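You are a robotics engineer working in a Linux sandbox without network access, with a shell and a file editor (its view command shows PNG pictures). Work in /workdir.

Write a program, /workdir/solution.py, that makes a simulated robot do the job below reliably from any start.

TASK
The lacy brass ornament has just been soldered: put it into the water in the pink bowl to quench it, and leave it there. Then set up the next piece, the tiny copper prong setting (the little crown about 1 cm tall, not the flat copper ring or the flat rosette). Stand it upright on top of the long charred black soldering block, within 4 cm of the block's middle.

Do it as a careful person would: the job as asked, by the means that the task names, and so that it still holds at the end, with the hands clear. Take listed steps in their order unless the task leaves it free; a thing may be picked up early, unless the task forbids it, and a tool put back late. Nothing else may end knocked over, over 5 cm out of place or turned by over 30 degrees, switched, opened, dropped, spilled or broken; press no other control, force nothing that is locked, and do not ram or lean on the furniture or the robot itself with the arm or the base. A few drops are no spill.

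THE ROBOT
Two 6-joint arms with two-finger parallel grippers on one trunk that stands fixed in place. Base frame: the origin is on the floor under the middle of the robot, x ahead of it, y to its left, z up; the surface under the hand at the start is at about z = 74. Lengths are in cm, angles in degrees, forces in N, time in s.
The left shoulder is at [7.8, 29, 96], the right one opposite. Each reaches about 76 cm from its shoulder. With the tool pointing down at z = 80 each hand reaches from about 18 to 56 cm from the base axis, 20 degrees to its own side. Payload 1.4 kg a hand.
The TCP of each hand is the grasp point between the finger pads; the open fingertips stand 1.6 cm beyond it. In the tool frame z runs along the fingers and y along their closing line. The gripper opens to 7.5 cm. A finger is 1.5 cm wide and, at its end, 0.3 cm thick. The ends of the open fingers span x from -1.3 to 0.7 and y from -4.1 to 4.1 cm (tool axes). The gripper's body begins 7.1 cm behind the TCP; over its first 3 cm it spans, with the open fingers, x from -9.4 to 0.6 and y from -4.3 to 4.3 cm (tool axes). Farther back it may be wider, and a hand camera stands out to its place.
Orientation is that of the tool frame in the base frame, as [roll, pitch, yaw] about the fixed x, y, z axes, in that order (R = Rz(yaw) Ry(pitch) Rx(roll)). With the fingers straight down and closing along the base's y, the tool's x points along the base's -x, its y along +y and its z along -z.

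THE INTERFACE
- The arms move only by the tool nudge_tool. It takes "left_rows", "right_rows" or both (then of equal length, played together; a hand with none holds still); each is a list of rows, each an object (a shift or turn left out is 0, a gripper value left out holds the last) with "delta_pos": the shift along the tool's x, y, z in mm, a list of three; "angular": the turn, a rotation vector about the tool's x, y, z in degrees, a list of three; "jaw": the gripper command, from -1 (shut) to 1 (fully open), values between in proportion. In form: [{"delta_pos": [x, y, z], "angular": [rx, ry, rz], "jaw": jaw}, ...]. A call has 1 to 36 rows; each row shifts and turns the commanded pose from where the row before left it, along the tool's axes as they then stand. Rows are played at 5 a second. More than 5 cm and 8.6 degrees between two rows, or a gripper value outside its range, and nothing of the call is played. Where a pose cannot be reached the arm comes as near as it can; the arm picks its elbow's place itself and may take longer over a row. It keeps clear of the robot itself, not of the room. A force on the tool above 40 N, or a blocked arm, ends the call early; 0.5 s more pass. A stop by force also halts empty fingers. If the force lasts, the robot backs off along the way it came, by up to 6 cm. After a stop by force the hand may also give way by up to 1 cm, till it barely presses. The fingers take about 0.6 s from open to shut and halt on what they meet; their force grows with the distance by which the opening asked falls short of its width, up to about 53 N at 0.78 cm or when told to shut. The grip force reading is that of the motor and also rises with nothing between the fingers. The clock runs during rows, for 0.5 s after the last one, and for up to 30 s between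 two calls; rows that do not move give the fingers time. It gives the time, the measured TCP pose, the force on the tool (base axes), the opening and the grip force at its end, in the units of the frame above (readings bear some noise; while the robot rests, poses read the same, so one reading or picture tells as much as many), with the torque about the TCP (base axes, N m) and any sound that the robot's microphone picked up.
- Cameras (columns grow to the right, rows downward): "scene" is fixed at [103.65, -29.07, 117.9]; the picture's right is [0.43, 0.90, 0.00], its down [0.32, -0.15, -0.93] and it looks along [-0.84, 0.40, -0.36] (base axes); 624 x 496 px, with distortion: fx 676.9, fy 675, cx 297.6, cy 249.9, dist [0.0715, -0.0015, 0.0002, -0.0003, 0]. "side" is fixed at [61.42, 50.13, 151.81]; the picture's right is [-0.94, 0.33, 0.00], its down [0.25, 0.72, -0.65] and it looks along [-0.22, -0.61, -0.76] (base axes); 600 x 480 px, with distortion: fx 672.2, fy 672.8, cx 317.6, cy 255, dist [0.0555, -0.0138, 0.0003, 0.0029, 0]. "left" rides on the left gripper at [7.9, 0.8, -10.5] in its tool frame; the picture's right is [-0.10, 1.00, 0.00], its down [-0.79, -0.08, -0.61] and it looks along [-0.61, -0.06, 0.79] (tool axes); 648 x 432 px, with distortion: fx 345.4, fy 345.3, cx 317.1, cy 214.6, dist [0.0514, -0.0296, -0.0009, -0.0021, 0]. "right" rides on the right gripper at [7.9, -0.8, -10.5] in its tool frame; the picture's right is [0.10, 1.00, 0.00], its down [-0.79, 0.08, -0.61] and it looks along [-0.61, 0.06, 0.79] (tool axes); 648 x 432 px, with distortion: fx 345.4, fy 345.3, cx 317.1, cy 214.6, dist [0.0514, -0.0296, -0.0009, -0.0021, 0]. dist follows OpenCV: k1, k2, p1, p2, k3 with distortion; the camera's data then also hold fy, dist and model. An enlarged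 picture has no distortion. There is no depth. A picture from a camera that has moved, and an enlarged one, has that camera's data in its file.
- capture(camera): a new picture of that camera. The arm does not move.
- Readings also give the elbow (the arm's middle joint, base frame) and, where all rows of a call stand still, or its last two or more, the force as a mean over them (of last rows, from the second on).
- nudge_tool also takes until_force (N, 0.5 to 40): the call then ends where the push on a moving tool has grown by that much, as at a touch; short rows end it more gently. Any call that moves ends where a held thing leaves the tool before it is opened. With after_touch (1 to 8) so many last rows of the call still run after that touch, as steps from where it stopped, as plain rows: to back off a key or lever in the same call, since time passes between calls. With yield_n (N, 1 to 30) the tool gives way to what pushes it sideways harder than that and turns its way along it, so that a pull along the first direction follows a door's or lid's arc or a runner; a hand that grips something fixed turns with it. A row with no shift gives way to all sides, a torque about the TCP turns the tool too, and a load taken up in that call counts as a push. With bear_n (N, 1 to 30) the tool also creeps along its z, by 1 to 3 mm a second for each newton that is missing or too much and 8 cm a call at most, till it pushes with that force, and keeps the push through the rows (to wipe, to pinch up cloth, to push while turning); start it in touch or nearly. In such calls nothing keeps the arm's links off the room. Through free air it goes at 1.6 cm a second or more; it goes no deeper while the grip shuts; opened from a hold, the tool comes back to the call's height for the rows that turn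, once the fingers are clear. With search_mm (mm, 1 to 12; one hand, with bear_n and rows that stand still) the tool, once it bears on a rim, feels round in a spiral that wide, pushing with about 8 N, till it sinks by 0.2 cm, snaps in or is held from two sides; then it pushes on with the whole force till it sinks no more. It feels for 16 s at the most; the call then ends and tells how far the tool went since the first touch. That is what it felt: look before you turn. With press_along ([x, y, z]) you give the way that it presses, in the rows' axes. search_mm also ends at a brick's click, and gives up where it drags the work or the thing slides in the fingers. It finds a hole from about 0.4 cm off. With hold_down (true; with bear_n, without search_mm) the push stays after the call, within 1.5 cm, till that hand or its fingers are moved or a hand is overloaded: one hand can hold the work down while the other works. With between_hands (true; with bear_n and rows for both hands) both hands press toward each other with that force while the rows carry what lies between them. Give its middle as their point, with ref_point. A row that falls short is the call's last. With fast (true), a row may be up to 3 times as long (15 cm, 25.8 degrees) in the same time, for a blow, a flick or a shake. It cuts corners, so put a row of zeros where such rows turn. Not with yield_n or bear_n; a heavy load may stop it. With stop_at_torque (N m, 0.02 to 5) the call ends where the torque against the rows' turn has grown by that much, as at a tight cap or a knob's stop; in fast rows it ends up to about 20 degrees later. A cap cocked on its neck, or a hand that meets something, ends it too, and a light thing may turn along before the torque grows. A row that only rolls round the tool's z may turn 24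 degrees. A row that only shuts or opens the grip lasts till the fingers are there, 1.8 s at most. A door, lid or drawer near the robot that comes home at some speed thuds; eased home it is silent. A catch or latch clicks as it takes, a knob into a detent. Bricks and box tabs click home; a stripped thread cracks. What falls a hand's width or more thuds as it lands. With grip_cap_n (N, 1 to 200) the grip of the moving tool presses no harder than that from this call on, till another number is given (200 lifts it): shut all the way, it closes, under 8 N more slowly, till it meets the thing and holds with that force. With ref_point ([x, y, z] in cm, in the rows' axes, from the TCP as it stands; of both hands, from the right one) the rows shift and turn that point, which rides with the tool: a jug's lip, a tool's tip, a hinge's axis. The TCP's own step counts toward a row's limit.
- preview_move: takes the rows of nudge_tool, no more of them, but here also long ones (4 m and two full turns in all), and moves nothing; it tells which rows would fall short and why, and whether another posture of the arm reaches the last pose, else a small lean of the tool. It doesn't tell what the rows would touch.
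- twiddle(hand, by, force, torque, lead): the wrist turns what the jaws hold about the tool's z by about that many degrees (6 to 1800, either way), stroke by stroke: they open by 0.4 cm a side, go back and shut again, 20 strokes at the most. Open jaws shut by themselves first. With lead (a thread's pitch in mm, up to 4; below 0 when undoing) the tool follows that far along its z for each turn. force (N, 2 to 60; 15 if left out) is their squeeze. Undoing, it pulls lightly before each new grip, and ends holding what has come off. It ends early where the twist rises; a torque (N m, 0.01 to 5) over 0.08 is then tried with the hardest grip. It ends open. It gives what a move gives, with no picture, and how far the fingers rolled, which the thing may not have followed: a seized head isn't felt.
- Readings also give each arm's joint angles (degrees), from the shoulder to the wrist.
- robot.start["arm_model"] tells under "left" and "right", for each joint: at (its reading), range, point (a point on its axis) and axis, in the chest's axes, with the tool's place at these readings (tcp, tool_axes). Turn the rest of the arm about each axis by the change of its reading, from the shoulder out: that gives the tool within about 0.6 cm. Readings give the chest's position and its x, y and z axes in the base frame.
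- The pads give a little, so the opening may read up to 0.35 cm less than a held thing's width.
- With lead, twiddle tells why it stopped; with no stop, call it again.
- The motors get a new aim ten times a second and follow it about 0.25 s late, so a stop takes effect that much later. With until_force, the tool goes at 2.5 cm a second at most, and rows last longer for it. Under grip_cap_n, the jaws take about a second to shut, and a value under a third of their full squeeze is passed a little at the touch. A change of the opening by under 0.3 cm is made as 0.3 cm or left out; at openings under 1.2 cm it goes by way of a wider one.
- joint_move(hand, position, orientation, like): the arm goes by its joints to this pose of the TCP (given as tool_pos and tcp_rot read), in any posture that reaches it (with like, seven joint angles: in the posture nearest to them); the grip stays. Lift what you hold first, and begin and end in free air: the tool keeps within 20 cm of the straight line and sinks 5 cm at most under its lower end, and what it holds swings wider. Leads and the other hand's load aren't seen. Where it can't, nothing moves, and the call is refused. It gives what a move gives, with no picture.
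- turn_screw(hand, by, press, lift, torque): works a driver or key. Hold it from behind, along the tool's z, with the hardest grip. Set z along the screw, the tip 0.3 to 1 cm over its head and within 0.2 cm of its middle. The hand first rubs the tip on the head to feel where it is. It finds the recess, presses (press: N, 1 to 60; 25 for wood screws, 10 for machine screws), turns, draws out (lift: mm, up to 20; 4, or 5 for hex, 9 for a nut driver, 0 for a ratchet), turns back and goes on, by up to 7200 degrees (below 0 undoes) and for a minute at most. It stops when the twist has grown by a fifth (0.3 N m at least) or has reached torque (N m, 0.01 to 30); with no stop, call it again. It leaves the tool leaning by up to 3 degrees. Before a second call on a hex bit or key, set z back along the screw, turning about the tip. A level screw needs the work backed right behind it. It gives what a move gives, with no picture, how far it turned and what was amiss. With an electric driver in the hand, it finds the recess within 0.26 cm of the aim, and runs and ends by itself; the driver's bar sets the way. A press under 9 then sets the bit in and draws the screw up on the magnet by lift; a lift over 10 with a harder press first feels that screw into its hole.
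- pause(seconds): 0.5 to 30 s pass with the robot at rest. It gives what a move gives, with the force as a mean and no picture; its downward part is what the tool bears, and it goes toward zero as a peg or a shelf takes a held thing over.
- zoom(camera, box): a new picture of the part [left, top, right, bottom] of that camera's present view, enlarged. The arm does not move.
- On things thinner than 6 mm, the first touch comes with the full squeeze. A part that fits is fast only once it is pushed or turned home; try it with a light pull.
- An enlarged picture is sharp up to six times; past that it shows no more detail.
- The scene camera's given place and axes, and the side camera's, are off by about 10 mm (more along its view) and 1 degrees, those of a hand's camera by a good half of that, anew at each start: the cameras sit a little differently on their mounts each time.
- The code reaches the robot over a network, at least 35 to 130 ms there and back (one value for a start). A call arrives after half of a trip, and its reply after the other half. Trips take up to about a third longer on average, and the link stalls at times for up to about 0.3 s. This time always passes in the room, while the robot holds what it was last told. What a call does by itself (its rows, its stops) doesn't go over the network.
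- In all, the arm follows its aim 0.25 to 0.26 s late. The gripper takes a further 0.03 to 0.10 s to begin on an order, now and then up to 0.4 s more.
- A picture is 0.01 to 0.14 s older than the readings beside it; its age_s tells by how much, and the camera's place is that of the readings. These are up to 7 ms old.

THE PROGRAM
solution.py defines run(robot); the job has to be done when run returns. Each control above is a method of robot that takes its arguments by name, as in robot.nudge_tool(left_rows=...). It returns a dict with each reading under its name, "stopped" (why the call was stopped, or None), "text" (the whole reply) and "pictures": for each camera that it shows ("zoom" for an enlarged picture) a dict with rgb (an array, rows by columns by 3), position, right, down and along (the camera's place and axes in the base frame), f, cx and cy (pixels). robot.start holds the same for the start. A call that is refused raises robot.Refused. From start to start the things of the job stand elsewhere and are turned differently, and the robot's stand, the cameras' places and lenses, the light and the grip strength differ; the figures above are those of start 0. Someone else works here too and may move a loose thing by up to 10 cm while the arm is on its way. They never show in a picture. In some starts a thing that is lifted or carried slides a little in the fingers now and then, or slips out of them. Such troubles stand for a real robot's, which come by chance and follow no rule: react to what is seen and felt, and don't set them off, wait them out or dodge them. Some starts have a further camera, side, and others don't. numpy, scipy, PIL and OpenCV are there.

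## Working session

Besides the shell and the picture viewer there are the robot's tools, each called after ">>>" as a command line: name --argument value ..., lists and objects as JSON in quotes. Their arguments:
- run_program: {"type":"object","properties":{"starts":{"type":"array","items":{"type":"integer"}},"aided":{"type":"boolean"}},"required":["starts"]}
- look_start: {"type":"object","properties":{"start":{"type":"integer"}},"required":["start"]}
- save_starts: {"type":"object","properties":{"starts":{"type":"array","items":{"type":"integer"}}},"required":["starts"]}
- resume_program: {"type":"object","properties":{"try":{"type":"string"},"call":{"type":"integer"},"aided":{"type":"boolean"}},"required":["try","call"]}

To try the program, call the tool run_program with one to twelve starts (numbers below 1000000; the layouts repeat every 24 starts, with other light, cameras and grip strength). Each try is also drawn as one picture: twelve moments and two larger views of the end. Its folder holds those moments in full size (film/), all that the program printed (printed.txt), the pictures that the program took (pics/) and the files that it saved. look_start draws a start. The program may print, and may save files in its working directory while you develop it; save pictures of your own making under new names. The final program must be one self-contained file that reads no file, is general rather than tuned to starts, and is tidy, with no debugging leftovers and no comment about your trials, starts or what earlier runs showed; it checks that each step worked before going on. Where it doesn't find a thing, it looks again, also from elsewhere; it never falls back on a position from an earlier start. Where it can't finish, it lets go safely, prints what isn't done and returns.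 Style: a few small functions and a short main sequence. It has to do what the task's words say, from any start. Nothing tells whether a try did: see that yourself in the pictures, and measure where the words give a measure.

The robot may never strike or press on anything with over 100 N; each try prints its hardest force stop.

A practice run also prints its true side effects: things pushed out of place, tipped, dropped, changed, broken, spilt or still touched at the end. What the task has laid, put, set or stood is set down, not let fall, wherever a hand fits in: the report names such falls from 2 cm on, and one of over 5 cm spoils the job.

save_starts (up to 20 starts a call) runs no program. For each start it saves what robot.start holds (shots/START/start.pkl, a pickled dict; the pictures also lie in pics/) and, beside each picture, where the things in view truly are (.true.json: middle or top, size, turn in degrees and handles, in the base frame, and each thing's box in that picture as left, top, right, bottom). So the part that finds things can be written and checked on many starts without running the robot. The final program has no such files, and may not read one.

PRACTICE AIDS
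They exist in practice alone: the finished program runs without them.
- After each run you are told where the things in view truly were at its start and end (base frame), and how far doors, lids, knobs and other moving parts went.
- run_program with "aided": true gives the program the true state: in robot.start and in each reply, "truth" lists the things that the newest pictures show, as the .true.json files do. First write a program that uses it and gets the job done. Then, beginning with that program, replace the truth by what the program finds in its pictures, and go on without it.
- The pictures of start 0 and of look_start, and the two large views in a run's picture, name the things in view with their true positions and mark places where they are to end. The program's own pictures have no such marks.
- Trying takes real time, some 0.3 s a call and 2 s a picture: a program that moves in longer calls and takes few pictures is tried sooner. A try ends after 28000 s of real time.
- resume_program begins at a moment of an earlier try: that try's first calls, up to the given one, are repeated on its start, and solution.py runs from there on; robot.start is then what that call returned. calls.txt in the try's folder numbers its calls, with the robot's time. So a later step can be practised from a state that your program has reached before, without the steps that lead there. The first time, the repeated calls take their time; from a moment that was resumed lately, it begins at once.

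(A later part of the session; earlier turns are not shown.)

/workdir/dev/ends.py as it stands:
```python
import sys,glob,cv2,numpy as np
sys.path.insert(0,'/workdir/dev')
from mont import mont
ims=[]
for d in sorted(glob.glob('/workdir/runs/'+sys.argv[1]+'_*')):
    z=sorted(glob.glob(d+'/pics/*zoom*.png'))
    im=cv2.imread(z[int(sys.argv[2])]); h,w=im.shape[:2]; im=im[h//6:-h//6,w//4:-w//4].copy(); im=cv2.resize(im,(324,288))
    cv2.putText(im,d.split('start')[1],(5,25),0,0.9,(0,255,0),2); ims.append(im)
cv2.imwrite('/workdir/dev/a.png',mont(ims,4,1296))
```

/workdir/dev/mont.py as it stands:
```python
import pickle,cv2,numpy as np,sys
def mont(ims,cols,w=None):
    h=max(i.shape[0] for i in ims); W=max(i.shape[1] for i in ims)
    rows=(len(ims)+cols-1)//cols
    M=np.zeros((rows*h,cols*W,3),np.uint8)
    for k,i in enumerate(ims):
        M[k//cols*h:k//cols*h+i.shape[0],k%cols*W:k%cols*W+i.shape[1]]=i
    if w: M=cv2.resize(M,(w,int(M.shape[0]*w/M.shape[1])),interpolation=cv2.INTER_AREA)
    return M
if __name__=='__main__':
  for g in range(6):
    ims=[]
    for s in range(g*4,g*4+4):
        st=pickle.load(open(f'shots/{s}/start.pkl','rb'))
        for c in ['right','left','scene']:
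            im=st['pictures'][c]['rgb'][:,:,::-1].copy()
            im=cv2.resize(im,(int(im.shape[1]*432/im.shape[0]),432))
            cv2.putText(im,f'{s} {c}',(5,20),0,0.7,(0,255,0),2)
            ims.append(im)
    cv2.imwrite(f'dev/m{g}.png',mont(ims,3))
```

>>> run_program --starts '[124,125,126,127,128,129,130,131,132,133,134,135]'

```text
start 124: the program ran to its end; ended at 197 s after 160 calls; force stops 0; side effects: none; picture: runs/035_start124/film.png
truly, at the start (base frame, cm): brass filigree ornament middle [35.3, -3.5, 78.2], turned 82.0 degrees; pink quench bowl middle [49.0, -8.0, 76.8], turned -90.0 degrees; copper prong setting middle [47.3, 19.7, 74.4], turned -158.0 degrees; charred soldering block middle [33.6, 6.8, 76.1], turned -90.0 degrees; round wooden block middle [30.3, -12.5, 78.1], turned -90.0 degrees; flux brush middle [23.7, -6.4, 76.8], turned -91.0 degrees; flux dish middle [23.9, -8.6, 75.5], turned -90.0 degrees; steel binding wire middle [29.1, -21.0, 74.0], turned -90.0 degrees; copper halo ring middle [23.5, -17.8, 74.1], turned -90.0 degrees; tiny copper rosette middle [43.5, -18.1, 74.1], turned -90.0 degrees; jump ring middle [31.5, -25.2, 74.0], turned -90.0 degrees; sooted clay tile middle [28.9, 7.4, 74.4], turned -90.0 degrees; bent wire snippet middle [33.9, -27.7, 74.0], turned -90.0 degrees; chain nose pliers handle middle [23.4, -26.7, 74.5], turned to 0.0 degrees (shut 0.0, open 35.0); chain nose pliers middle [26.2, -26.6, 74.5], turned -90.0 degrees; fine copper wire middle [44.7, -23.0, 74.0], turned -90.0 degrees
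truly, at the end (base frame, cm): brass filigree ornament middle [49.7, -7.8, 75.3], turned 29.0 degrees; pink quench bowl middle [49.0, -8.0, 76.8], turned -90.0 degrees; copper prong setting middle [33.3, 6.7, 77.8], turned -132.0 degrees; charred soldering block middle [33.6, 6.8, 76.1], turned -90.0 degrees; solder chip middle [35.2, 1.5, 77.4], turned 21.0 degrees; solder chip middle [35.6, 1.4, 77.4], turned -90.0 degrees; solder chip middle [35.0, 1.0, 77.4], turned 58.0 degrees; solder chip middle [35.8, 0.7, 77.4], turned -53.0 degrees; solder chip middle [35.5, 0.5, 77.4], turned -16.0 degrees; sooted clay tile middle [28.9, 7.4, 74.4], turned -90.0 degrees; broken black tile middle [38.7, 9.8, 74.4], turned -90.0 degrees; bright copper wire middle [31.2, -36.4, 74.2], turned -90.0 degrees; clay crucible middle [35.5, -38.2, 75.4], turned -98.0 degrees; brass square middle [31.6, -34.4, 74.0], turned -90.0 degrees; chain nose pliers middle [26.2, -26.6, 74.5], turned -90.0 degrees; thick copper wire middle [32.2, -36.9, 74.1], turned -90.0 degrees
truly, parts that move: chain nose pliers handle turns from 0 (shut) to 35 (open) degrees: 0 at the start, 0 to 0 on the way, 0 at the end; blue lined tool drawer slides from 0 (shut) to 330 (open) mm: 0 at the start, 0 to 0 on the way, 0 at the end
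Done: the ornament lies in the water and the crown stands on the block.

start 125: the program ran to its end; ended at 171 s after 146 calls; force stops 0; side effects: none; picture: runs/035_start125/film.png
truly, at the start (base frame, cm): brass filigree ornament middle [45.4, -4.1, 78.2], turned -90.0 degrees; pink quench bowl middle [59.0, -8.0, 76.8], turned -90.0 degrees; copper prong setting middle [59.3, 8.1, 74.4], turned -54.0 degrees; charred soldering block middle [43.6, 6.8, 76.1], turned -90.0 degrees; flux brush middle [33.7, -6.4, 76.8], turned -91.0 degrees; round wooden block middle [40.3, -12.5, 78.1], turned -90.0 degrees; copper halo ring middle [33.5, -17.8, 74.1], turned -90.0 degrees; flux dish middle [33.9, -8.6, 75.5], turned -90.0 degrees; chain nose pliers handle middle [33.4, -26.7, 74.5], turned to 0.0 degrees (shut 0.0, open 35.0); steel binding wire middle [39.0, -21.0, 74.0], turned -90.0 degrees; sooted clay tile middle [38.9, 7.4, 74.4], turned -90.0 degrees; chain nose pliers middle [36.2, -26.6, 74.5], turned -90.0 degrees; bent copper strip middle [39.6, -29.9, 74.0], turned -90.0 degrees; broken black tile middle [48.7, 9.8, 74.4], turned -90.0 degrees; brass square middle [41.6, -34.4, 74.0], turned -90.0 degrees; bright copper wire middle [44.1, -33.9, 74.1], turned -90.0 degrees
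truly, at the end (base frame, cm): brass filigree ornament middle [59.0, -8.2, 75.3], turned -150.0 degrees; pink quench bowl middle [59.0, -8.0, 76.8], turned -90.0 degrees; copper prong setting middle [43.9, 6.3, 77.8], turned -30.0 degrees; charred soldering block middle [43.6, 6.7, 76.1], turned -90.0 degrees; sooted clay tile middle [38.9, 7.4, 74.4], turned -90.0 degrees; solder chip middle [45.2, 1.4, 77.4], turned 21.0 degrees; solder chip middle [45.0, 1.0, 77.4], turned 58.0 degrees; solder chip middle [45.5, 1.4, 77.4], turned -90.0 degrees; solder chip middle [45.5, 0.5, 77.4], turned -16.0 degrees; solder chip middle [45.8, 0.6, 77.4], turned -53.0 degrees; chain nose pliers handle middle [33.4, -26.7, 74.5], turned to 0.0 degrees (shut 0.0, open 35.0); chain nose pliers middle [36.2, -26.6, 74.5], turned -90.0 degrees; flux brush middle [33.7, -6.4, 76.8], turned -91.0 degrees; fine copper wire middle [39.2, -38.3, 74.0], turned -90.0 degrees; bent copper strip middle [39.6, -29.9, 74.0], turned -90.0 degrees; broken black tile middle [48.7, 9.8, 74.4], turned -90.0 degrees
truly, parts that move: chain nose pliers handle turns from 0 (shut) to 35 (open) degrees: 0 at the start, 0 to 0 on the way, 0 at the end; blue lined tool drawer slides from 0 (shut) to 330 (open) mm: 0 at the start, 0 to 0 on the way, 0 at the end
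Done: the ornament lies in the water and the crown stands on the block.

start 126: the program ran to its end; ended at 202 s after 160 calls; force stops 0; side effects: none; picture: runs/035_start126/film.png
truly, at the start (base frame, cm): brass filigree ornament middle [40.4, -4.0, 78.2], turned -90.0 degrees; pink quench bowl middle [54.0, -8.0, 76.8], turned -90.0 degrees; copper prong setting middle [52.1, 16.2, 74.4], turned 144.0 degrees; charred soldering block middle [38.6, 6.8, 76.1], turned -90.0 degrees; rusty chasing punch middle [34.4, -44.2, 74.6], turned -90.0 degrees; brass shanked ball burr middle [32.9, -48.7, 74.2], turned -90.0 degrees; fine copper wire middle [34.9, -44.2, 74.0], turned -90.0 degrees; sooted clay tile middle [33.9, 7.4, 74.4], turned -90.0 degrees; fine copper wire middle [35.1, -43.9, 74.0], turned -90.0 degrees; fine copper wire middle [34.2, -38.3, 74.0], turned -90.0 degrees; small plastic disc middle [31.0, -55.9, 74.2], turned -90.0 degrees; bright copper wire middle [36.2, -36.4, 74.2], turned -90.0 degrees; thick copper wire middle [37.2, -36.9, 74.1], turned -90.0 degrees; clay crucible middle [40.5, -38.2, 75.4], turned -98.0 degrees; red wire coil middle [41.0, -49.1, 75.9], turned -90.0 degrees; brass square middle [36.6, -34.4, 74.0], turned -90.0 degrees
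truly, at the end (base frame, cm): brass filigree ornament middle [53.8, -8.4, 75.3], turned -150.0 degrees; pink quench bowl middle [53.9, -7.8, 76.8], turned -90.0 degrees; copper prong setting middle [38.7, 6.7, 77.8], turned 143.0 degrees; charred soldering block middle [38.6, 6.7, 76.1], turned -90.0 degrees; solder chip middle [40.2, 1.5, 77.4], turned 21.0 degrees; solder chip middle [40.0, 1.0, 77.4], turned 58.0 degrees; solder chip middle [40.6, 1.4, 77.4], turned -90.0 degrees; sooted clay tile middle [33.9, 7.4, 74.4], turned -90.0 degrees; solder chip middle [40.5, 0.5, 77.4], turned -16.0 degrees; solder chip middle [40.8, 0.7, 77.4], turned -53.0 degrees; chain nose pliers middle [31.2, -26.6, 74.5], turned -90.0 degrees; chain nose pliers handle middle [28.4, -26.7, 74.5], turned to 0.0 degrees (shut 0.0, open 35.0); broken black tile middle [43.7, 9.8, 74.4], turned -90.0 degrees; bent copper strip middle [34.7, -29.9, 74.0], turned -90.0 degrees; fine copper wire middle [34.2, -38.3, 74.0], turned -90.0 degrees; bright copper wire middle [36.2, -36.4, 74.2], turned -90.0 degrees
truly, parts that move: chain nose pliers handle turns from 0 (shut) to 35 (open) degrees: 0 at the start, 0 to 0 on the way, 0 at the end; blue lined tool drawer slides from 0 (shut) to 330 (open) mm: 0 at the start, 0 to 0 on the way, 0 at the end
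Done: the ornament lies in the water and the crown stands on the block.

start 127: the program ran to its end; ended at 320 s after 281 calls; force stops 0; side effects: none; picture: runs/035_start127/film.png
truly, at the start (base frame, cm): brass filigree ornament middle [35.4, -9.1, 78.2], turned -90.0 degrees; pink quench bowl middle [49.0, -13.0, 76.8], turned -90.0 degrees; copper prong setting middle [49.3, 4.1, 74.4], turned 86.0 degrees; charred soldering block middle [33.6, 1.8, 76.1], turned -90.0 degrees; round wooden block middle [30.3, -17.5, 78.1], turned -90.0 degrees; flux brush middle [23.7, -11.4, 76.8], turned -91.0 degrees; sooted clay tile middle [28.9, 2.4, 74.4], turned -90.0 degrees; flux dish middle [23.9, -13.6, 75.5], turned -90.0 degrees; copper halo ring middle [23.5, -22.8, 74.1], turned -90.0 degrees; steel binding wire middle [29.0, -26.0, 74.0], turned -90.0 degrees; broken black tile middle [38.7, 4.8, 74.4], turned -90.0 degrees; jump ring middle [31.5, -30.2, 74.0], turned -90.0 degrees; tiny copper rosette middle [43.5, -23.1, 74.1], turned -90.0 degrees; chain nose pliers handle middle [23.4, -31.7, 74.5], turned to 0.0 degrees (shut 0.0, open 35.0); chain nose pliers middle [26.2, -31.6, 74.5], turned -90.0 degrees; bent wire snippet middle [33.9, -32.7, 74.0], turned -90.0 degrees
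truly, at the end (base frame, cm): brass filigree ornament middle [48.7, -12.9, 75.3], turned -151.0 degrees; pink quench bowl middle [49.0, -13.0, 76.8], turned -90.0 degrees; copper prong setting middle [34.2, 1.9, 77.8], turned 44.0 degrees; charred soldering block middle [33.5, 1.9, 76.1], turned -90.0 degrees; broken black tile middle [38.7, 4.8, 74.4], turned -90.0 degrees; chain nose pliers middle [26.2, -31.6, 74.5], turned -90.0 degrees; solder chip middle [35.1, -3.4, 77.4], turned 21.0 degrees; bent copper strip middle [29.6, -34.9, 74.0], turned -90.0 degrees; solder chip middle [35.5, -3.5, 77.4], turned -90.0 degrees; chain nose pliers handle middle [23.4, -31.7, 74.5], turned to 0.0 degrees (shut 0.0, open 35.0); solder chip middle [34.9, -3.9, 77.4], turned 58.0 degrees; sooted clay tile middle [28.9, 2.4, 74.4], turned -90.0 degrees; jump ring middle [31.5, -30.2, 74.0], turned -90.0 degrees; solder chip middle [35.7, -4.2, 77.4], turned -53.0 degrees; solder chip middle [35.4, -4.4, 77.4], turned -16.0 degrees; bent wire snippet middle [33.9, -32.7, 74.0], turned -90.0 degrees
truly, parts that move: chain nose pliers handle turns from 0 (shut) to 35 (open) degrees: 0 at the start, 0 to 0 on the way, 0 at the end; blue lined tool drawer slides from 0 (shut) to 330 (open) mm: 0 at the start, 0 to 0 on the way, 0 at the end; steel tweezers leaf turns from 0 (shut) to 5 (open) degrees: -0 at the start, -0 to -0 on the way, -0 at the end
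Done: the ornament lies in the water and the crown stands on the block.

start 128: the program ran to its end; ended at 164 s after 136 calls; force stops 0; side effects: none; picture: runs/035_start128/film.png
truly, at the start (base frame, cm): brass filigree ornament middle [35.4, -4.1, 78.2], turned -90.0 degrees; pink quench bowl middle [49.0, -8.0, 76.8], turned -90.0 degrees; copper prong setting middle [51.3, 18.0, 74.4], turned 84.0 degrees; charred soldering block middle [33.6, 6.8, 76.1], turned -90.0 degrees; flux brush middle [23.7, -6.4, 76.8], turned -91.0 degrees; round wooden block middle [30.3, -12.5, 78.1], turned -90.0 degrees; flux dish middle [23.9, -8.6, 75.5], turned -90.0 degrees; sooted clay tile middle [28.9, 7.4, 74.4], turned -90.0 degrees; broken black tile middle [38.7, 9.8, 74.4], turned -90.0 degrees; copper halo ring middle [23.5, -17.8, 74.1], turned -90.0 degrees; steel binding wire middle [29.0, -21.0, 74.0], turned -90.0 degrees; jump ring middle [31.5, -25.2, 74.0], turned -90.0 degrees; chain nose pliers handle middle [23.4, -26.7, 74.5], turned to 0.0 degrees (shut 0.0, open 35.0); chain nose pliers middle [26.2, -26.6, 74.5], turned -90.0 degrees; tiny copper rosette middle [43.5, -18.1, 74.1], turned -90.0 degrees; bent wire snippet middle [33.9, -27.7, 74.0], turned -90.0 degrees
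truly, at the end (base frame, cm): brass filigree ornament middle [48.8, -8.5, 75.3], turned -148.0 degrees; pink quench bowl middle [49.0, -8.0, 76.8], turned -90.0 degrees; copper prong setting middle [33.5, 6.7, 77.8], turned 49.0 degrees; charred soldering block middle [33.6, 6.8, 76.1], turned -90.0 degrees; solder chip middle [35.2, 1.5, 77.4], turned 21.0 degrees; solder chip middle [35.6, 1.4, 77.4], turned -90.0 degrees; solder chip middle [35.0, 1.0, 77.4], turned 58.0 degrees; solder chip middle [35.8, 0.7, 77.4], turned -53.0 degrees; solder chip middle [35.5, 0.6, 77.4], turned -16.0 degrees; sooted clay tile middle [28.9, 7.4, 74.4], turned -90.0 degrees; broken black tile middle [38.7, 9.8, 74.4], turned -90.0 degrees; bright copper wire middle [31.2, -36.4, 74.2], turned -90.0 degrees; chain nose pliers middle [26.2, -26.6, 74.5], turned -90.0 degrees; brass square middle [31.6, -34.4, 74.0], turned -90.0 degrees; clay crucible middle [35.5, -38.2, 75.4], turned -98.0 degrees; bent copper strip middle [29.6, -29.9, 74.0], turned -90.0 degrees
truly, parts that move: chain nose pliers handle turns from 0 (shut) to 35 (open) degrees: 0 at the start, 0 to 0 on the way, 0 at the end
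Done: the ornament lies in the water and the crown stands on the block.

start 129: the program ran to its end; ended at 221 s after 178 calls; force stops 0; side effects: none; picture: runs/035_start129/film.png
truly, at the start (base frame, cm): brass filigree ornament middle [40.4, -9.1, 78.2], turned -90.0 degrees; pink quench bowl middle [54.0, -13.0, 76.8], turned -90.0 degrees; copper prong setting middle [56.7, 5.8, 74.4], turned -104.0 degrees; charred soldering block middle [38.6, 1.8, 76.1], turned -90.0 degrees; round wooden block middle [35.3, -17.5, 78.1], turned -90.0 degrees; flux brush middle [28.7, -11.4, 76.8], turned -91.0 degrees; flux dish middle [28.9, -13.6, 75.5], turned -90.0 degrees; copper halo ring middle [28.5, -22.8, 74.1], turned -90.0 degrees; sooted clay tile middle [33.9, 2.4, 74.4], turned -90.0 degrees; steel binding wire middle [34.0, -26.0, 74.0], turned -90.0 degrees; chain nose pliers handle middle [28.4, -31.7, 74.5], turned to 0.0 degrees (shut 0.0, open 35.0); jump ring middle [36.5, -30.2, 74.0], turned -90.0 degrees; chain nose pliers middle [31.2, -31.6, 74.5], turned -90.0 degrees; broken black tile middle [43.7, 4.8, 74.4], turned -90.0 degrees; bent copper strip middle [34.6, -34.9, 74.0], turned -90.0 degrees; tiny copper rosette middle [48.5, -23.1, 74.1], turned -90.0 degrees
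truly, at the end (base frame, cm): brass filigree ornament middle [53.5, -13.5, 75.3], turned -151.0 degrees; pink quench bowl middle [54.0, -13.0, 76.8], turned -90.0 degrees; copper prong setting middle [38.9, 1.1, 77.8], turned -131.0 degrees; charred soldering block middle [38.6, 1.7, 76.1], turned -90.0 degrees; sooted clay tile middle [33.9, 2.4, 74.4], turned -90.0 degrees; chain nose pliers handle middle [28.4, -31.7, 74.5], turned to 0.0 degrees (shut 0.0, open 35.0); chain nose pliers middle [31.2, -31.6, 74.5], turned -90.0 degrees; solder chip middle [40.2, -3.5, 77.4], turned 21.0 degrees; solder chip middle [40.6, -3.6, 77.4], turned -90.0 degrees; solder chip middle [40.0, -4.0, 77.4], turned 58.0 degrees; broken black tile middle [43.7, 4.8, 74.4], turned -90.0 degrees; solder chip middle [40.8, -4.3, 77.4], turned -53.0 degrees; solder chip middle [40.5, -4.5, 77.4], turned -16.0 degrees; bent copper strip middle [34.6, -34.9, 74.0], turned -90.0 degrees; jump ring middle [36.5, -30.2, 74.0], turned -90.0 degrees; brass square middle [36.6, -39.4, 74.0], turned -90.0 degrees
truly, parts that move: chain nose pliers handle turns from 0 (shut) to 35 (open) degrees: 0 at the start, 0 to 0 on the way, 0 at the end; blue lined tool drawer slides from 0 (shut) to 330 (open) mm: 0 at the start, 0 to 0 on the way, 0 at the end
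Done: the ornament lies in the water and the crown stands on the block.

start 130: the program ran to its end; ended at 166 s after 135 calls; force stops 0; side effects: none; picture: runs/035_start130/film.png
truly, at the start (base frame, cm): brass filigree ornament middle [35.4, -4.1, 78.2], turned -90.0 degrees; pink quench bowl middle [49.0, -8.0, 76.8], turned -90.0 degrees; copper prong setting middle [59.0, 14.9, 74.4], turned -22.0 degrees; charred soldering block middle [33.6, 6.8, 76.1], turned -90.0 degrees; round wooden block middle [30.3, -12.5, 78.1], turned -90.0 degrees; sooted clay tile middle [28.9, 7.4, 74.4], turned -90.0 degrees; broken black tile middle [38.7, 9.8, 74.4], turned -90.0 degrees; flux brush middle [23.7, -6.4, 76.8], turned -91.0 degrees; flux dish middle [23.9, -8.6, 75.5], turned -90.0 degrees; steel binding wire middle [29.0, -21.0, 74.0], turned -90.0 degrees; copper halo ring middle [23.5, -17.8, 74.1], turned -90.0 degrees; jump ring middle [31.5, -25.2, 74.0], turned -90.0 degrees; chain nose pliers handle middle [23.4, -26.7, 74.5], turned to 0.0 degrees (shut 0.0, open 35.0); chain nose pliers middle [26.2, -26.6, 74.5], turned -90.0 degrees; tiny copper rosette middle [43.5, -18.1, 74.1], turned -90.0 degrees; bent copper strip middle [29.6, -29.9, 74.0], turned -90.0 degrees
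truly, at the end (base frame, cm): brass filigree ornament middle [48.4, -8.6, 75.3], turned -148.0 degrees; pink quench bowl middle [49.0, -8.0, 76.8], turned -90.0 degrees; copper prong setting middle [33.5, 6.6, 77.8], turned -40.0 degrees; charred soldering block middle [33.6, 6.8, 76.1], turned -90.0 degrees; solder chip middle [35.2, 1.5, 77.4], turned 21.0 degrees; solder chip middle [35.6, 1.4, 77.4], turned -90.0 degrees; solder chip middle [35.0, 1.0, 77.4], turned 58.0 degrees; solder chip middle [35.8, 0.7, 77.4], turned -53.0 degrees; solder chip middle [35.5, 0.5, 77.4], turned -16.0 degrees; sooted clay tile middle [28.9, 7.4, 74.4], turned -90.0 degrees; broken black tile middle [38.7, 9.8, 74.4], turned -90.0 degrees; bright copper wire middle [31.2, -36.4, 74.2], turned -90.0 degrees; clay crucible middle [35.5, -38.2, 75.4], turned -98.0 degrees; chain nose pliers middle [26.2, -26.6, 74.5], turned -90.0 degrees; brass square middle [31.6, -34.4, 74.0], turned -90.0 degrees; thick copper wire middle [32.2, -36.9, 74.1], turned -90.0 degrees
truly, parts that move: chain nose pliers handle turns from 0 (shut) to 35 (open) degrees: 0 at the start, 0 to 0 on the way, 0 at the end; blue lined tool drawer slides from 0 (shut) to 330 (open) mm: 0 at the start, 0 to 0 on the way, 0 at the end
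Done: the ornament lies in the water and the crown stands on the block.

start 131: the program ran to its end; ended at 182 s after 146 calls; force stops 0; side effects: none; picture: runs/035_start131/film.png
truly, at the start (base frame, cm): brass filigree ornament middle [40.4, -4.1, 78.2], turned -90.0 degrees; pink quench bowl middle [54.0, -8.0, 76.8], turned -90.0 degrees; copper prong setting middle [61.9, 16.4, 74.4], turned 16.0 degrees; charred soldering block middle [38.6, 6.8, 76.1], turned -90.0 degrees; flux brush middle [28.7, -6.4, 76.8], turned -91.0 degrees; round wooden block middle [35.3, -12.5, 78.1], turned -90.0 degrees; flux dish middle [28.9, -8.6, 75.5], turned -90.0 degrees; sooted clay tile middle [33.9, 7.4, 74.4], turned -90.0 degrees; copper halo ring middle [28.5, -17.8, 74.1], turned -90.0 degrees; broken black tile middle [43.7, 9.8, 74.4], turned -90.0 degrees; steel binding wire middle [34.0, -21.0, 74.0], turned -90.0 degrees; chain nose pliers handle middle [28.4, -26.7, 74.5], turned to 0.0 degrees (shut 0.0, open 35.0); jump ring middle [36.5, -25.2, 74.0], turned -90.0 degrees; chain nose pliers middle [31.2, -26.6, 74.5], turned -90.0 degrees; bent copper strip middle [34.6, -29.9, 74.0], turned -90.0 degrees; tiny copper rosette middle [48.5, -18.1, 74.1], turned -90.0 degrees
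truly, at the end (base frame, cm): brass filigree ornament middle [53.6, -8.5, 75.3], turned -149.0 degrees; pink quench bowl middle [54.0, -8.0, 76.8], turned -90.0 degrees; copper prong setting middle [38.8, 6.5, 77.8], turned -36.0 degrees; charred soldering block middle [38.6, 6.7, 76.1], turned -90.0 degrees; solder chip middle [40.2, 1.5, 77.4], turned 21.0 degrees; solder chip middle [40.0, 1.0, 77.4], turned 58.0 degrees; solder chip middle [40.6, 1.4, 77.4], turned -90.0 degrees; sooted clay tile middle [33.9, 7.4, 74.4], turned -90.0 degrees; solder chip middle [40.5, 0.5, 77.4], turned -16.0 degrees; solder chip middle [40.8, 0.7, 77.4], turned -53.0 degrees; broken black tile middle [43.7, 9.8, 74.4], turned -90.0 degrees; chain nose pliers middle [31.2, -26.6, 74.5], turned -90.0 degrees; chain nose pliers handle middle [28.4, -26.7, 74.5], turned to 0.0 degrees (shut 0.0, open 35.0); bent copper strip middle [34.6, -29.9, 74.0], turned -90.0 degrees; fine copper wire middle [34.2, -38.3, 74.0], turned -90.0 degrees; bright copper wire middle [36.2, -36.4, 74.2], turned -90.0 degrees
truly, parts that move: chain nose pliers handle turns from 0 (shut) to 35 (open) degrees: 0 at the start, 0 to 0 on the way, 0 at the end; blue lined tool drawer slides from 0 (shut) to 330 (open) mm: 0 at the start, 0 to 0 on the way, 0 at the end
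Done: the ornament lies in the water and the crown stands on the block.

start 132: the program ran to its end; ended at 196 s after 161 calls; force stops 0; side effects: none; picture: runs/035_start132/film.png
truly, at the start (base frame, cm): brass filigree ornament middle [40.4, -9.1, 78.2], turned -90.0 degrees; pink quench bowl middle [54.0, -13.0, 76.8], turned -90.0 degrees; copper prong setting middle [51.2, 10.3, 74.4], turned 0.0 degrees; charred soldering block middle [38.6, 1.8, 76.1], turned -90.0 degrees; round wooden block middle [35.3, -17.5, 78.1], turned -90.0 degrees; flux brush middle [28.7, -11.4, 76.8], turned -91.0 degrees; flux dish middle [28.9, -13.6, 75.5], turned -90.0 degrees; copper halo ring middle [28.5, -22.8, 74.1], turned -90.0 degrees; steel binding wire middle [34.0, -26.0, 74.0], turned -90.0 degrees; sooted clay tile middle [33.9, 2.4, 74.4], turned -90.0 degrees; chain nose pliers handle middle [28.4, -31.7, 74.5], turned to 0.0 degrees (shut 0.0, open 35.0); jump ring middle [36.5, -30.2, 74.0], turned -90.0 degrees; chain nose pliers middle [31.2, -31.6, 74.5], turned -90.0 degrees; bent copper strip middle [34.6, -34.9, 74.0], turned -90.0 degrees; tiny copper rosette middle [48.5, -23.1, 74.1], turned -90.0 degrees; broken black tile middle [43.7, 4.8, 74.4], turned -90.0 degrees
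truly, at the end (base frame, cm): brass filigree ornament middle [53.6, -13.5, 75.3], turned -151.0 degrees; pink quench bowl middle [54.0, -13.0, 76.8], turned -90.0 degrees; copper prong setting middle [38.9, 1.6, 77.8], turned -41.0 degrees; charred soldering block middle [38.7, 1.8, 76.1], turned -90.0 degrees; sooted clay tile middle [33.9, 2.4, 74.4], turned -90.0 degrees; chain nose pliers handle middle [28.4, -31.7, 74.5], turned to 0.0 degrees (shut 0.0, open 35.0); chain nose pliers middle [31.2, -31.6, 74.5], turned -90.0 degrees; solder chip middle [40.2, -3.5, 77.4], turned 21.0 degrees; solder chip middle [40.6, -3.6, 77.4], turned -90.0 degrees; solder chip middle [40.0, -4.0, 77.4], turned 58.0 degrees; solder chip middle [40.8, -4.3, 77.4], turned -53.0 degrees; solder chip middle [40.5, -4.4, 77.4], turned -16.0 degrees; broken black tile middle [43.7, 4.8, 74.4], turned -90.0 degrees; bent copper strip middle [34.6, -34.9, 74.0], turned -90.0 degrees; jump ring middle [36.5, -30.2, 74.0], turned -90.0 degrees; brass square middle [36.6, -39.4, 74.0], turned -90.0 degrees
truly, parts that move: chain nose pliers handle turns from 0 (shut) to 35 (open) degrees: 0 at the start, 0 to 0 on the way, 0 at the end; blue lined tool drawer slides from 0 (shut) to 330 (open) mm: 0 at the start, 0 to 0 on the way, 0 at the end
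Done: the ornament lies in the water and the crown stands on the block.

start 133: the program ran to its end; ended at 172 s after 133 calls; force stops 0; side effects: none; picture: runs/035_start133/film.png
truly, at the start (base frame, cm): brass filigree ornament middle [35.4, -4.1, 78.2], turned -90.0 degrees; pink quench bowl middle [49.0, -8.0, 76.8], turned -90.0 degrees; copper prong setting middle [51.0, 10.5, 74.4], turned 176.0 degrees; charred soldering block middle [33.6, 6.8, 76.1], turned -90.0 degrees; round wooden block middle [30.3, -12.5, 78.1], turned -90.0 degrees; flux brush middle [23.7, -6.4, 76.8], turned -91.0 degrees; sooted clay tile middle [28.9, 7.4, 74.4], turned -90.0 degrees; flux dish middle [23.9, -8.6, 75.5], turned -90.0 degrees; broken black tile middle [38.7, 9.8, 74.4], turned -90.0 degrees; steel binding wire middle [29.0, -21.0, 74.0], turned -90.0 degrees; copper halo ring middle [23.5, -17.8, 74.1], turned -90.0 degrees; jump ring middle [31.5, -25.2, 74.0], turned -90.0 degrees; tiny copper rosette middle [43.5, -18.1, 74.1], turned -90.0 degrees; chain nose pliers handle middle [23.4, -26.7, 74.5], turned to 0.0 degrees (shut 0.0, open 35.0); chain nose pliers middle [26.2, -26.6, 74.5], turned -90.0 degrees; bent wire snippet middle [33.9, -27.7, 74.0], turned -90.0 degrees
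truly, at the end (base frame, cm): brass filigree ornament middle [48.6, -8.3, 75.3], turned -146.0 degrees; pink quench bowl middle [49.0, -8.0, 76.8], turned -90.0 degrees; copper prong setting middle [33.2, 6.6, 77.8], turned 140.0 degrees; charred soldering block middle [33.6, 6.7, 76.1], turned -90.0 degrees; solder chip middle [35.1, 1.5, 77.4], turned 21.0 degrees; solder chip middle [35.5, 1.4, 77.4], turned -90.0 degrees; solder chip middle [34.9, 1.0, 77.4], turned 58.0 degrees; solder chip middle [35.8, 0.7, 77.4], turned -53.0 degrees; solder chip middle [35.5, 0.5, 77.4], turned -16.0 degrees; sooted clay tile middle [28.9, 7.4, 74.4], turned -90.0 degrees; broken black tile middle [38.7, 9.8, 74.4], turned -90.0 degrees; bright copper wire middle [31.2, -36.4, 74.2], turned -90.0 degrees; clay crucible middle [35.5, -38.2, 75.4], turned -98.0 degrees; chain nose pliers middle [26.2, -26.6, 74.5], turned -90.0 degrees; brass square middle [31.6, -34.4, 74.0], turned -90.0 degrees; thick copper wire middle [32.2, -36.9, 74.1], turned -90.0 degrees
truly, parts that move: chain nose pliers handle turns from 0 (shut) to 35 (open) degrees: 0 at the start, 0 to 0 on the way, 0 at the end
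Done: the ornament lies in the water and the crown stands on the block.

start 134: the program ran to its end; ended at 178 s after 137 calls; force stops 0; side effects: none; picture: runs/035_start134/film.png
truly, at the start (base frame, cm): brass filigree ornament middle [40.8, -3.2, 78.2], turned 91.0 degrees; pink quench bowl middle [54.0, -8.0, 76.8], turned -90.0 degrees; copper prong setting middle [59.1, 19.0, 74.4], turned 12.0 degrees; charred soldering block middle [38.6, 6.8, 76.1], turned -90.0 degrees; rusty chasing punch middle [34.4, -44.2, 74.6], turned -90.0 degrees; brass shanked ball burr middle [32.9, -48.7, 74.2], turned -90.0 degrees; fine copper wire middle [34.9, -44.2, 74.0], turned -90.0 degrees; fine copper wire middle [35.1, -43.9, 74.0], turned -90.0 degrees; fine copper wire middle [34.2, -38.3, 74.0], turned -90.0 degrees; small plastic disc middle [31.0, -55.9, 74.2], turned -90.0 degrees; red wire coil middle [41.0, -49.1, 75.9], turned -90.0 degrees; bright copper wire middle [36.2, -36.4, 74.2], turned -90.0 degrees; clay crucible middle [40.5, -38.2, 75.4], turned -98.0 degrees; thick copper wire middle [37.2, -36.9, 74.1], turned -90.0 degrees; brass sheet middle [39.8, -49.4, 74.0], turned -90.0 degrees; brass square middle [36.6, -34.4, 74.0], turned -90.0 degrees
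truly, at the end (base frame, cm): brass filigree ornament middle [54.9, -7.7, 75.3], turned 23.0 degrees; pink quench bowl middle [54.0, -8.0, 76.8], turned -90.0 degrees; copper prong setting middle [38.8, 6.6, 77.8], turned -36.0 degrees; charred soldering block middle [38.6, 6.7, 76.1], turned -90.0 degrees; solder chip middle [40.2, 1.5, 77.4], turned 21.0 degrees; solder chip middle [40.6, 1.4, 77.4], turned -90.0 degrees; solder chip middle [40.0, 1.0, 77.4], turned 58.0 degrees; sooted clay tile middle [33.9, 7.4, 74.4], turned -90.0 degrees; solder chip middle [40.5, 0.5, 77.4], turned -16.0 degrees; solder chip middle [40.8, 0.7, 77.4], turned -53.0 degrees; chain nose pliers middle [31.2, -26.6, 74.5], turned -90.0 degrees; broken black tile middle [43.7, 9.8, 74.4], turned -90.0 degrees; chain nose pliers handle middle [28.4, -26.7, 74.5], turned to 0.0 degrees (shut 0.0, open 35.0); bent copper strip middle [34.6, -29.9, 74.0], turned -90.0 degrees; fine copper wire middle [34.2, -38.3, 74.0], turned -90.0 degrees; bright copper wire middle [36.2, -36.4, 74.2], turned -90.0 degrees
truly, parts that move: chain nose pliers handle turns from 0 (shut) to 35 (open) degrees: 0 at the start, 0 to 0 on the way, 0 at the end; blue lined tool drawer slides from 0 (shut) to 330 (open) mm: 0 at the start, 0 to 0 on the way, 0 at the end
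Done: the ornament lies in the water and the crown stands on the block.

start 135: the program ran to its end; ended at 252 s after 209 calls; force stops 0; side effects: none; picture: runs/035_start135/film.png
truly, at the start (base frame, cm): brass filigree ornament middle [35.4, 0.9, 78.2], turned -90.0 degrees; pink quench bowl middle [49.0, -3.0, 76.8], turned -90.0 degrees; copper prong setting middle [59.3, 21.4, 74.4], turned -179.0 degrees; charred soldering block middle [33.6, 11.8, 76.1], turned -90.0 degrees; round wooden block middle [30.3, -7.5, 78.1], turned -90.0 degrees; flux brush middle [23.7, -1.4, 76.8], turned -91.0 degrees; flux dish middle [23.9, -3.6, 75.5], turned -90.0 degrees; sooted clay tile middle [28.9, 12.4, 74.4], turned -90.0 degrees; copper halo ring middle [23.5, -12.8, 74.1], turned -90.0 degrees; steel binding wire middle [29.0, -16.0, 74.0], turned -90.0 degrees; broken black tile middle [38.7, 14.8, 74.4], turned -90.0 degrees; chain nose pliers handle middle [23.4, -21.7, 74.5], turned to 0.0 degrees (shut 0.0, open 35.0); jump ring middle [31.5, -20.2, 74.0], turned -90.0 degrees; chain nose pliers middle [26.2, -21.6, 74.5], turned -90.0 degrees; bent copper strip middle [29.6, -24.9, 74.0], turned -90.0 degrees; tiny copper rosette middle [43.5, -13.1, 74.1], turned -90.0 degrees
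truly, at the end (base frame, cm): brass filigree ornament middle [48.6, -3.5, 75.3], turned -145.0 degrees; pink quench bowl middle [49.0, -3.0, 76.8], turned -90.0 degrees; copper prong setting middle [32.9, 11.8, 77.8], turned 146.0 degrees; charred soldering block middle [33.6, 11.7, 76.1], turned -90.0 degrees; solder chip middle [35.2, 6.5, 77.4], turned 21.0 degrees; solder chip middle [35.6, 6.4, 77.4], turned -90.0 degrees; sooted clay tile middle [28.9, 12.4, 74.4], turned -90.0 degrees; clay crucible middle [35.5, -33.2, 75.4], turned -98.0 degrees; rusty chasing punch middle [29.4, -39.2, 74.6], turned -90.0 degrees; fine copper wire middle [29.2, -33.3, 74.0], turned -90.0 degrees; broken black tile middle [38.7, 14.8, 74.4], turned -90.0 degrees; bright copper wire middle [31.2, -31.4, 74.2], turned -90.0 degrees; thick copper wire middle [32.2, -31.9, 74.1], turned -90.0 degrees; fine copper wire middle [30.1, -38.9, 74.0], turned -90.0 degrees; fine copper wire middle [29.9, -39.2, 74.0], turned -90.0 degrees; brass square middle [31.6, -29.4, 74.0], turned -90.0 degrees
truly, parts that move: chain nose pliers handle turns from 0 (shut) to 35 (open) degrees: 0 at the start, 0 to 0 on the way, 0 at the end; blue lined tool drawer slides from 0 (shut) to 330 (open) mm: 0 at the start, 0 to 0 on the way, 0 at the end
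Done: the ornament lies in the water and the crown stands on the block.
```

```bash
cd /workdir; python3 dev/ends.py 035 -2; for s in 124 126 127 129 132 135; do echo == $s; ls runs/035_start$s/pics | wc -l; ls runs/035_start$s/pics | sed -E 's/^[0-9]+_//; s/\..*//' | uniq -c | tr -s ' \n' ' '; echo; done; head -5 runs/035_start127/calls.txt | cut -c1-250
```

```text
== 124
110
 2 left 2 right 2 scene 2 side 12 right 10 zoom 12 right 12 left 10 zoom 12 left 14 zoom 12 left 4 zoom 2 left 2 zoom 
== 126
110
 2 left 2 right 2 scene 2 side 12 right 10 zoom 12 right 12 left 10 zoom 12 left 14 zoom 12 left 4 zoom 2 left 2 zoom 
== 127
162
 2 left 2 right 2 scene 2 side 12 right 10 zoom 12 right 12 left 14 zoom 12 left 8 zoom 2 left 8 zoom 2 left 16 zoom 12 left 14 zoom 12 left 4 zoom 2 left 2 zoom 
== 129
110
 2 left 2 right 2 scene 2 side 12 right 10 zoom 12 right 12 left 10 zoom 12 left 14 zoom 12 left 4 zoom 2 left 2 zoom 
== 132
114
 2 left 2 right 2 scene 2 side 12 right 10 zoom 12 right 12 left 12 zoom 12 left 16 zoom 12 left 4 zoom 2 left 2 zoom 
== 135
120
 2 left 2 right 2 scene 2 side 12 right 10 zoom 12 right 10 zoom 12 right 12 left 8 zoom 2 left 14 zoom 12 left 4 zoom 2 left 2 zoom 
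1 2.6 s nudge_tool
2 3.9 s nudge_tool
3 4.0 s capture
4 5.3 s nudge_tool
5 5.4 s capture
```

View /workdir/dev/a.png

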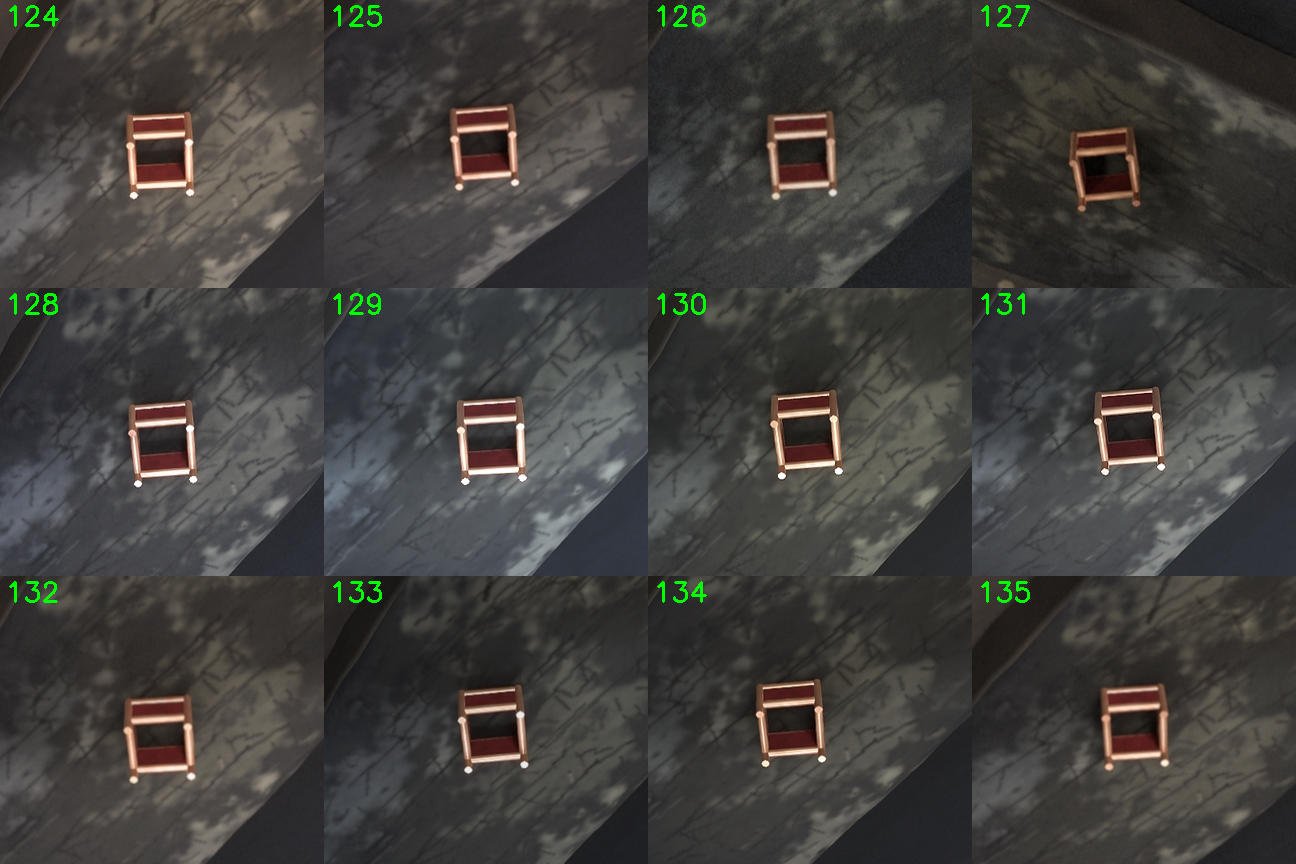

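```bash
cd /workdir; cat dev/sp.py; for s in 127 135 124 126 129 132; do echo == $s; ls runs/035_start$s/pics/*.png | xargs -n1 basename | sed 's/.png//' | tr '\n' ' ' | cut -c1-1100; echo; done
```

```text
import sys,glob,cv2,numpy as np
sys.path.insert(0,'/workdir/dev')
from mont import mont
ims=[]
for a in sys.argv[3:]:
    run,ids=a.split(':')
    for i in ids.split(','):
        f=glob.glob(f'/workdir/runs/{run}/pics/{int(i):03d}_*.png')[0]
        im=cv2.resize(cv2.imread(f),(648,432)); cv2.putText(im,run.split('start')[1]+':'+i,(5,35),0,1.3,(0,255,0),3); ims.append(im)
cv2.imwrite('/workdir/dev/a.png',mont(ims,int(sys.argv[1]),int(sys.argv[2])))
== 127
000_left 000_right 000_scene 000_side 003_right 006_right 008_right 010_right 012_right 013_right 015_zoom 021_zoom 024_zoom 027_zoom 033_zoom 043_right 062_right 064_right 066_right 068_right 071_right 076_left 078_left 081_left 083_left 085_left 086_left 088_zoom 089_zoom 091_zoom 094_zoom 096_zoom 103_zoom 116_zoom 127_left 129_left 132_left 135_left 137_left 138_left 140_zoom 141_zoom 142_zoom 143_zoom 145_left 146_zoom 147_zoom 148_zoom 150_zoom 152_left 153_zoom 154_zoom 159_zoom 162_zoom 167_zoom 171_zoom 182_zoom 201_zoom 230_left 232_left 235_left 237_left 239_left 240_left 242_zoom 243_zoom 247_zoom 249_zoom 254_zoom 257_zoom 268_zoom 292_left 295_left 298_left 300_left 302_left 303_left 305_zoom 309_zoom 314_left 315_zoom 

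== 135
000_left 000_right 000_scene 000_side 004_right 007_right 009_right 011_right 013_right 014_right 016_zoom 021_zoom 023_zoom 025_zoom 031_zoom 044_right 046_right 048_right 051_right 053_right 054_right 056_zoom 061_zoom 063_zoom 065_zoom 072_zoom 083_right 119_right 121_right 124_right 126_right 128_right 133_left 135_left 137_left 140_left 142_left 143_left 144_zoom 145_zoom 147_zoom 148_zoom 150_left 151_zoom 152_zoom 155_zoom 159_zoom 168_zoom 171_zoom 192_zoom 222_left 224_left 226_left 228_left 230_left 231_left 233_zoom 235_zoom 238_left 239_zoom 

== 124
000_left 000_right 000_scene 000_side 004_right 007_right 009_right 011_right 013_right 014_right 016_zoom 021_zoom 024_zoom 027_zoom 034_zoom 043_right 065_right 068_right 070_right 072_right 074_right 079_left 081_left 084_left 086_left 088_left 089_left 091_zoom 092_zoom 094_zoom 097_zoom 099_zoom 106_left 109_left 111_left 113_left 115_left 116_left 118_zoom 119_zoom 121_zoom 124_zoom 126_zoom 129_zoom 141_zoom 167_left 170_left 172_left 174_left 176_left 177_left 179_zoom 181_zoom 184_left 185_zoom 

== 126
000_left 000_right 000_scene 000_side 005_right 007_right 009_right 011_right 014_right 015_right 017_zoom 023_zoom 026_zoom 030_zoom 037_zoom 046_right 068_right 071_right 073_right 075_right 077_right 082_left 084_left 087_left 089_left 091_left 092_left 094_zoom 095_zoom 097_zoom 100_zoom 102_zoom 110_left 112_left 114_left 117_left 119_left 120_left 122_zoom 123_zoom 125_zoom 128_zoom 130_zoom 133_zoom 144_zoom 169_left 171_left 173_left 176_left 178_left 179_left 180_zoom 183_zoom 186_left 187_zoom 

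== 129
000_left 000_right 000_scene 000_side 003_right 006_right 008_right 010_right 012_right 013_right 015_zoom 019_zoom 021_zoom 024_zoom 031_zoom 043_right 079_right 081_right 083_right 085_right 088_right 093_left 095_left 098_left 100_left 102_left 103_left 105_zoom 106_zoom 108_zoom 112_zoom 115_zoom 126_left 128_left 130_left 132_left 135_left 136_left 137_zoom 138_zoom 141_zoom 143_zoom 146_zoom 151_zoom 161_zoom 189_left 191_left 193_left 195_left 197_left 198_left 200_zoom 202_zoom 204_left 205_zoom 

== 132
000_left 000_right 000_scene 000_side 004_right 007_right 009_right 011_right 013_right 014_right 016_zoom 020_zoom 022_zoom 024_zoom 031_zoom 042_right 065_right 067_right 069_right 071_right 074_right 079_left 081_left 084_left 086_left 088_left 089_left 091_zoom 092_zoom 093_zoom 096_zoom 098_zoom 102_zoom 109_left 111_left 113_left 116_left 118_left 119_left 121_zoom 122_zoom 123_zoom 125_zoom 128_zoom 130_zoom 133_zoom 144_zoom 170_left 172_left 174_left 177_left 179_left 180_left 181_zoom 184_zoom 186_left 187_zoom 
```

```bash
cd /workdir; python3 dev/sp.py 5 300 035_start135:16,25,31,44,48,54,56,72,83,145,147,148,150,151,152 035_start127:89,96,103,116,127,138,141,142,143,145,146,153,171,182,201,230,243,257,268,292
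```

```text
(no output)
```

View /workdir/dev/a.png

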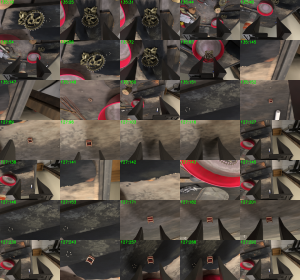

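```bash
cd /workdir; python3 dev/sp.py 5 1700 035_start135:16,25,31,44,48,54,56,72,83,145,147,148,150,151,152 035_start127:89,96,103,116,127,138,141,142,143,145,146,153,171,182,201,230,243,257,268,292
```

```text
(no output)
```

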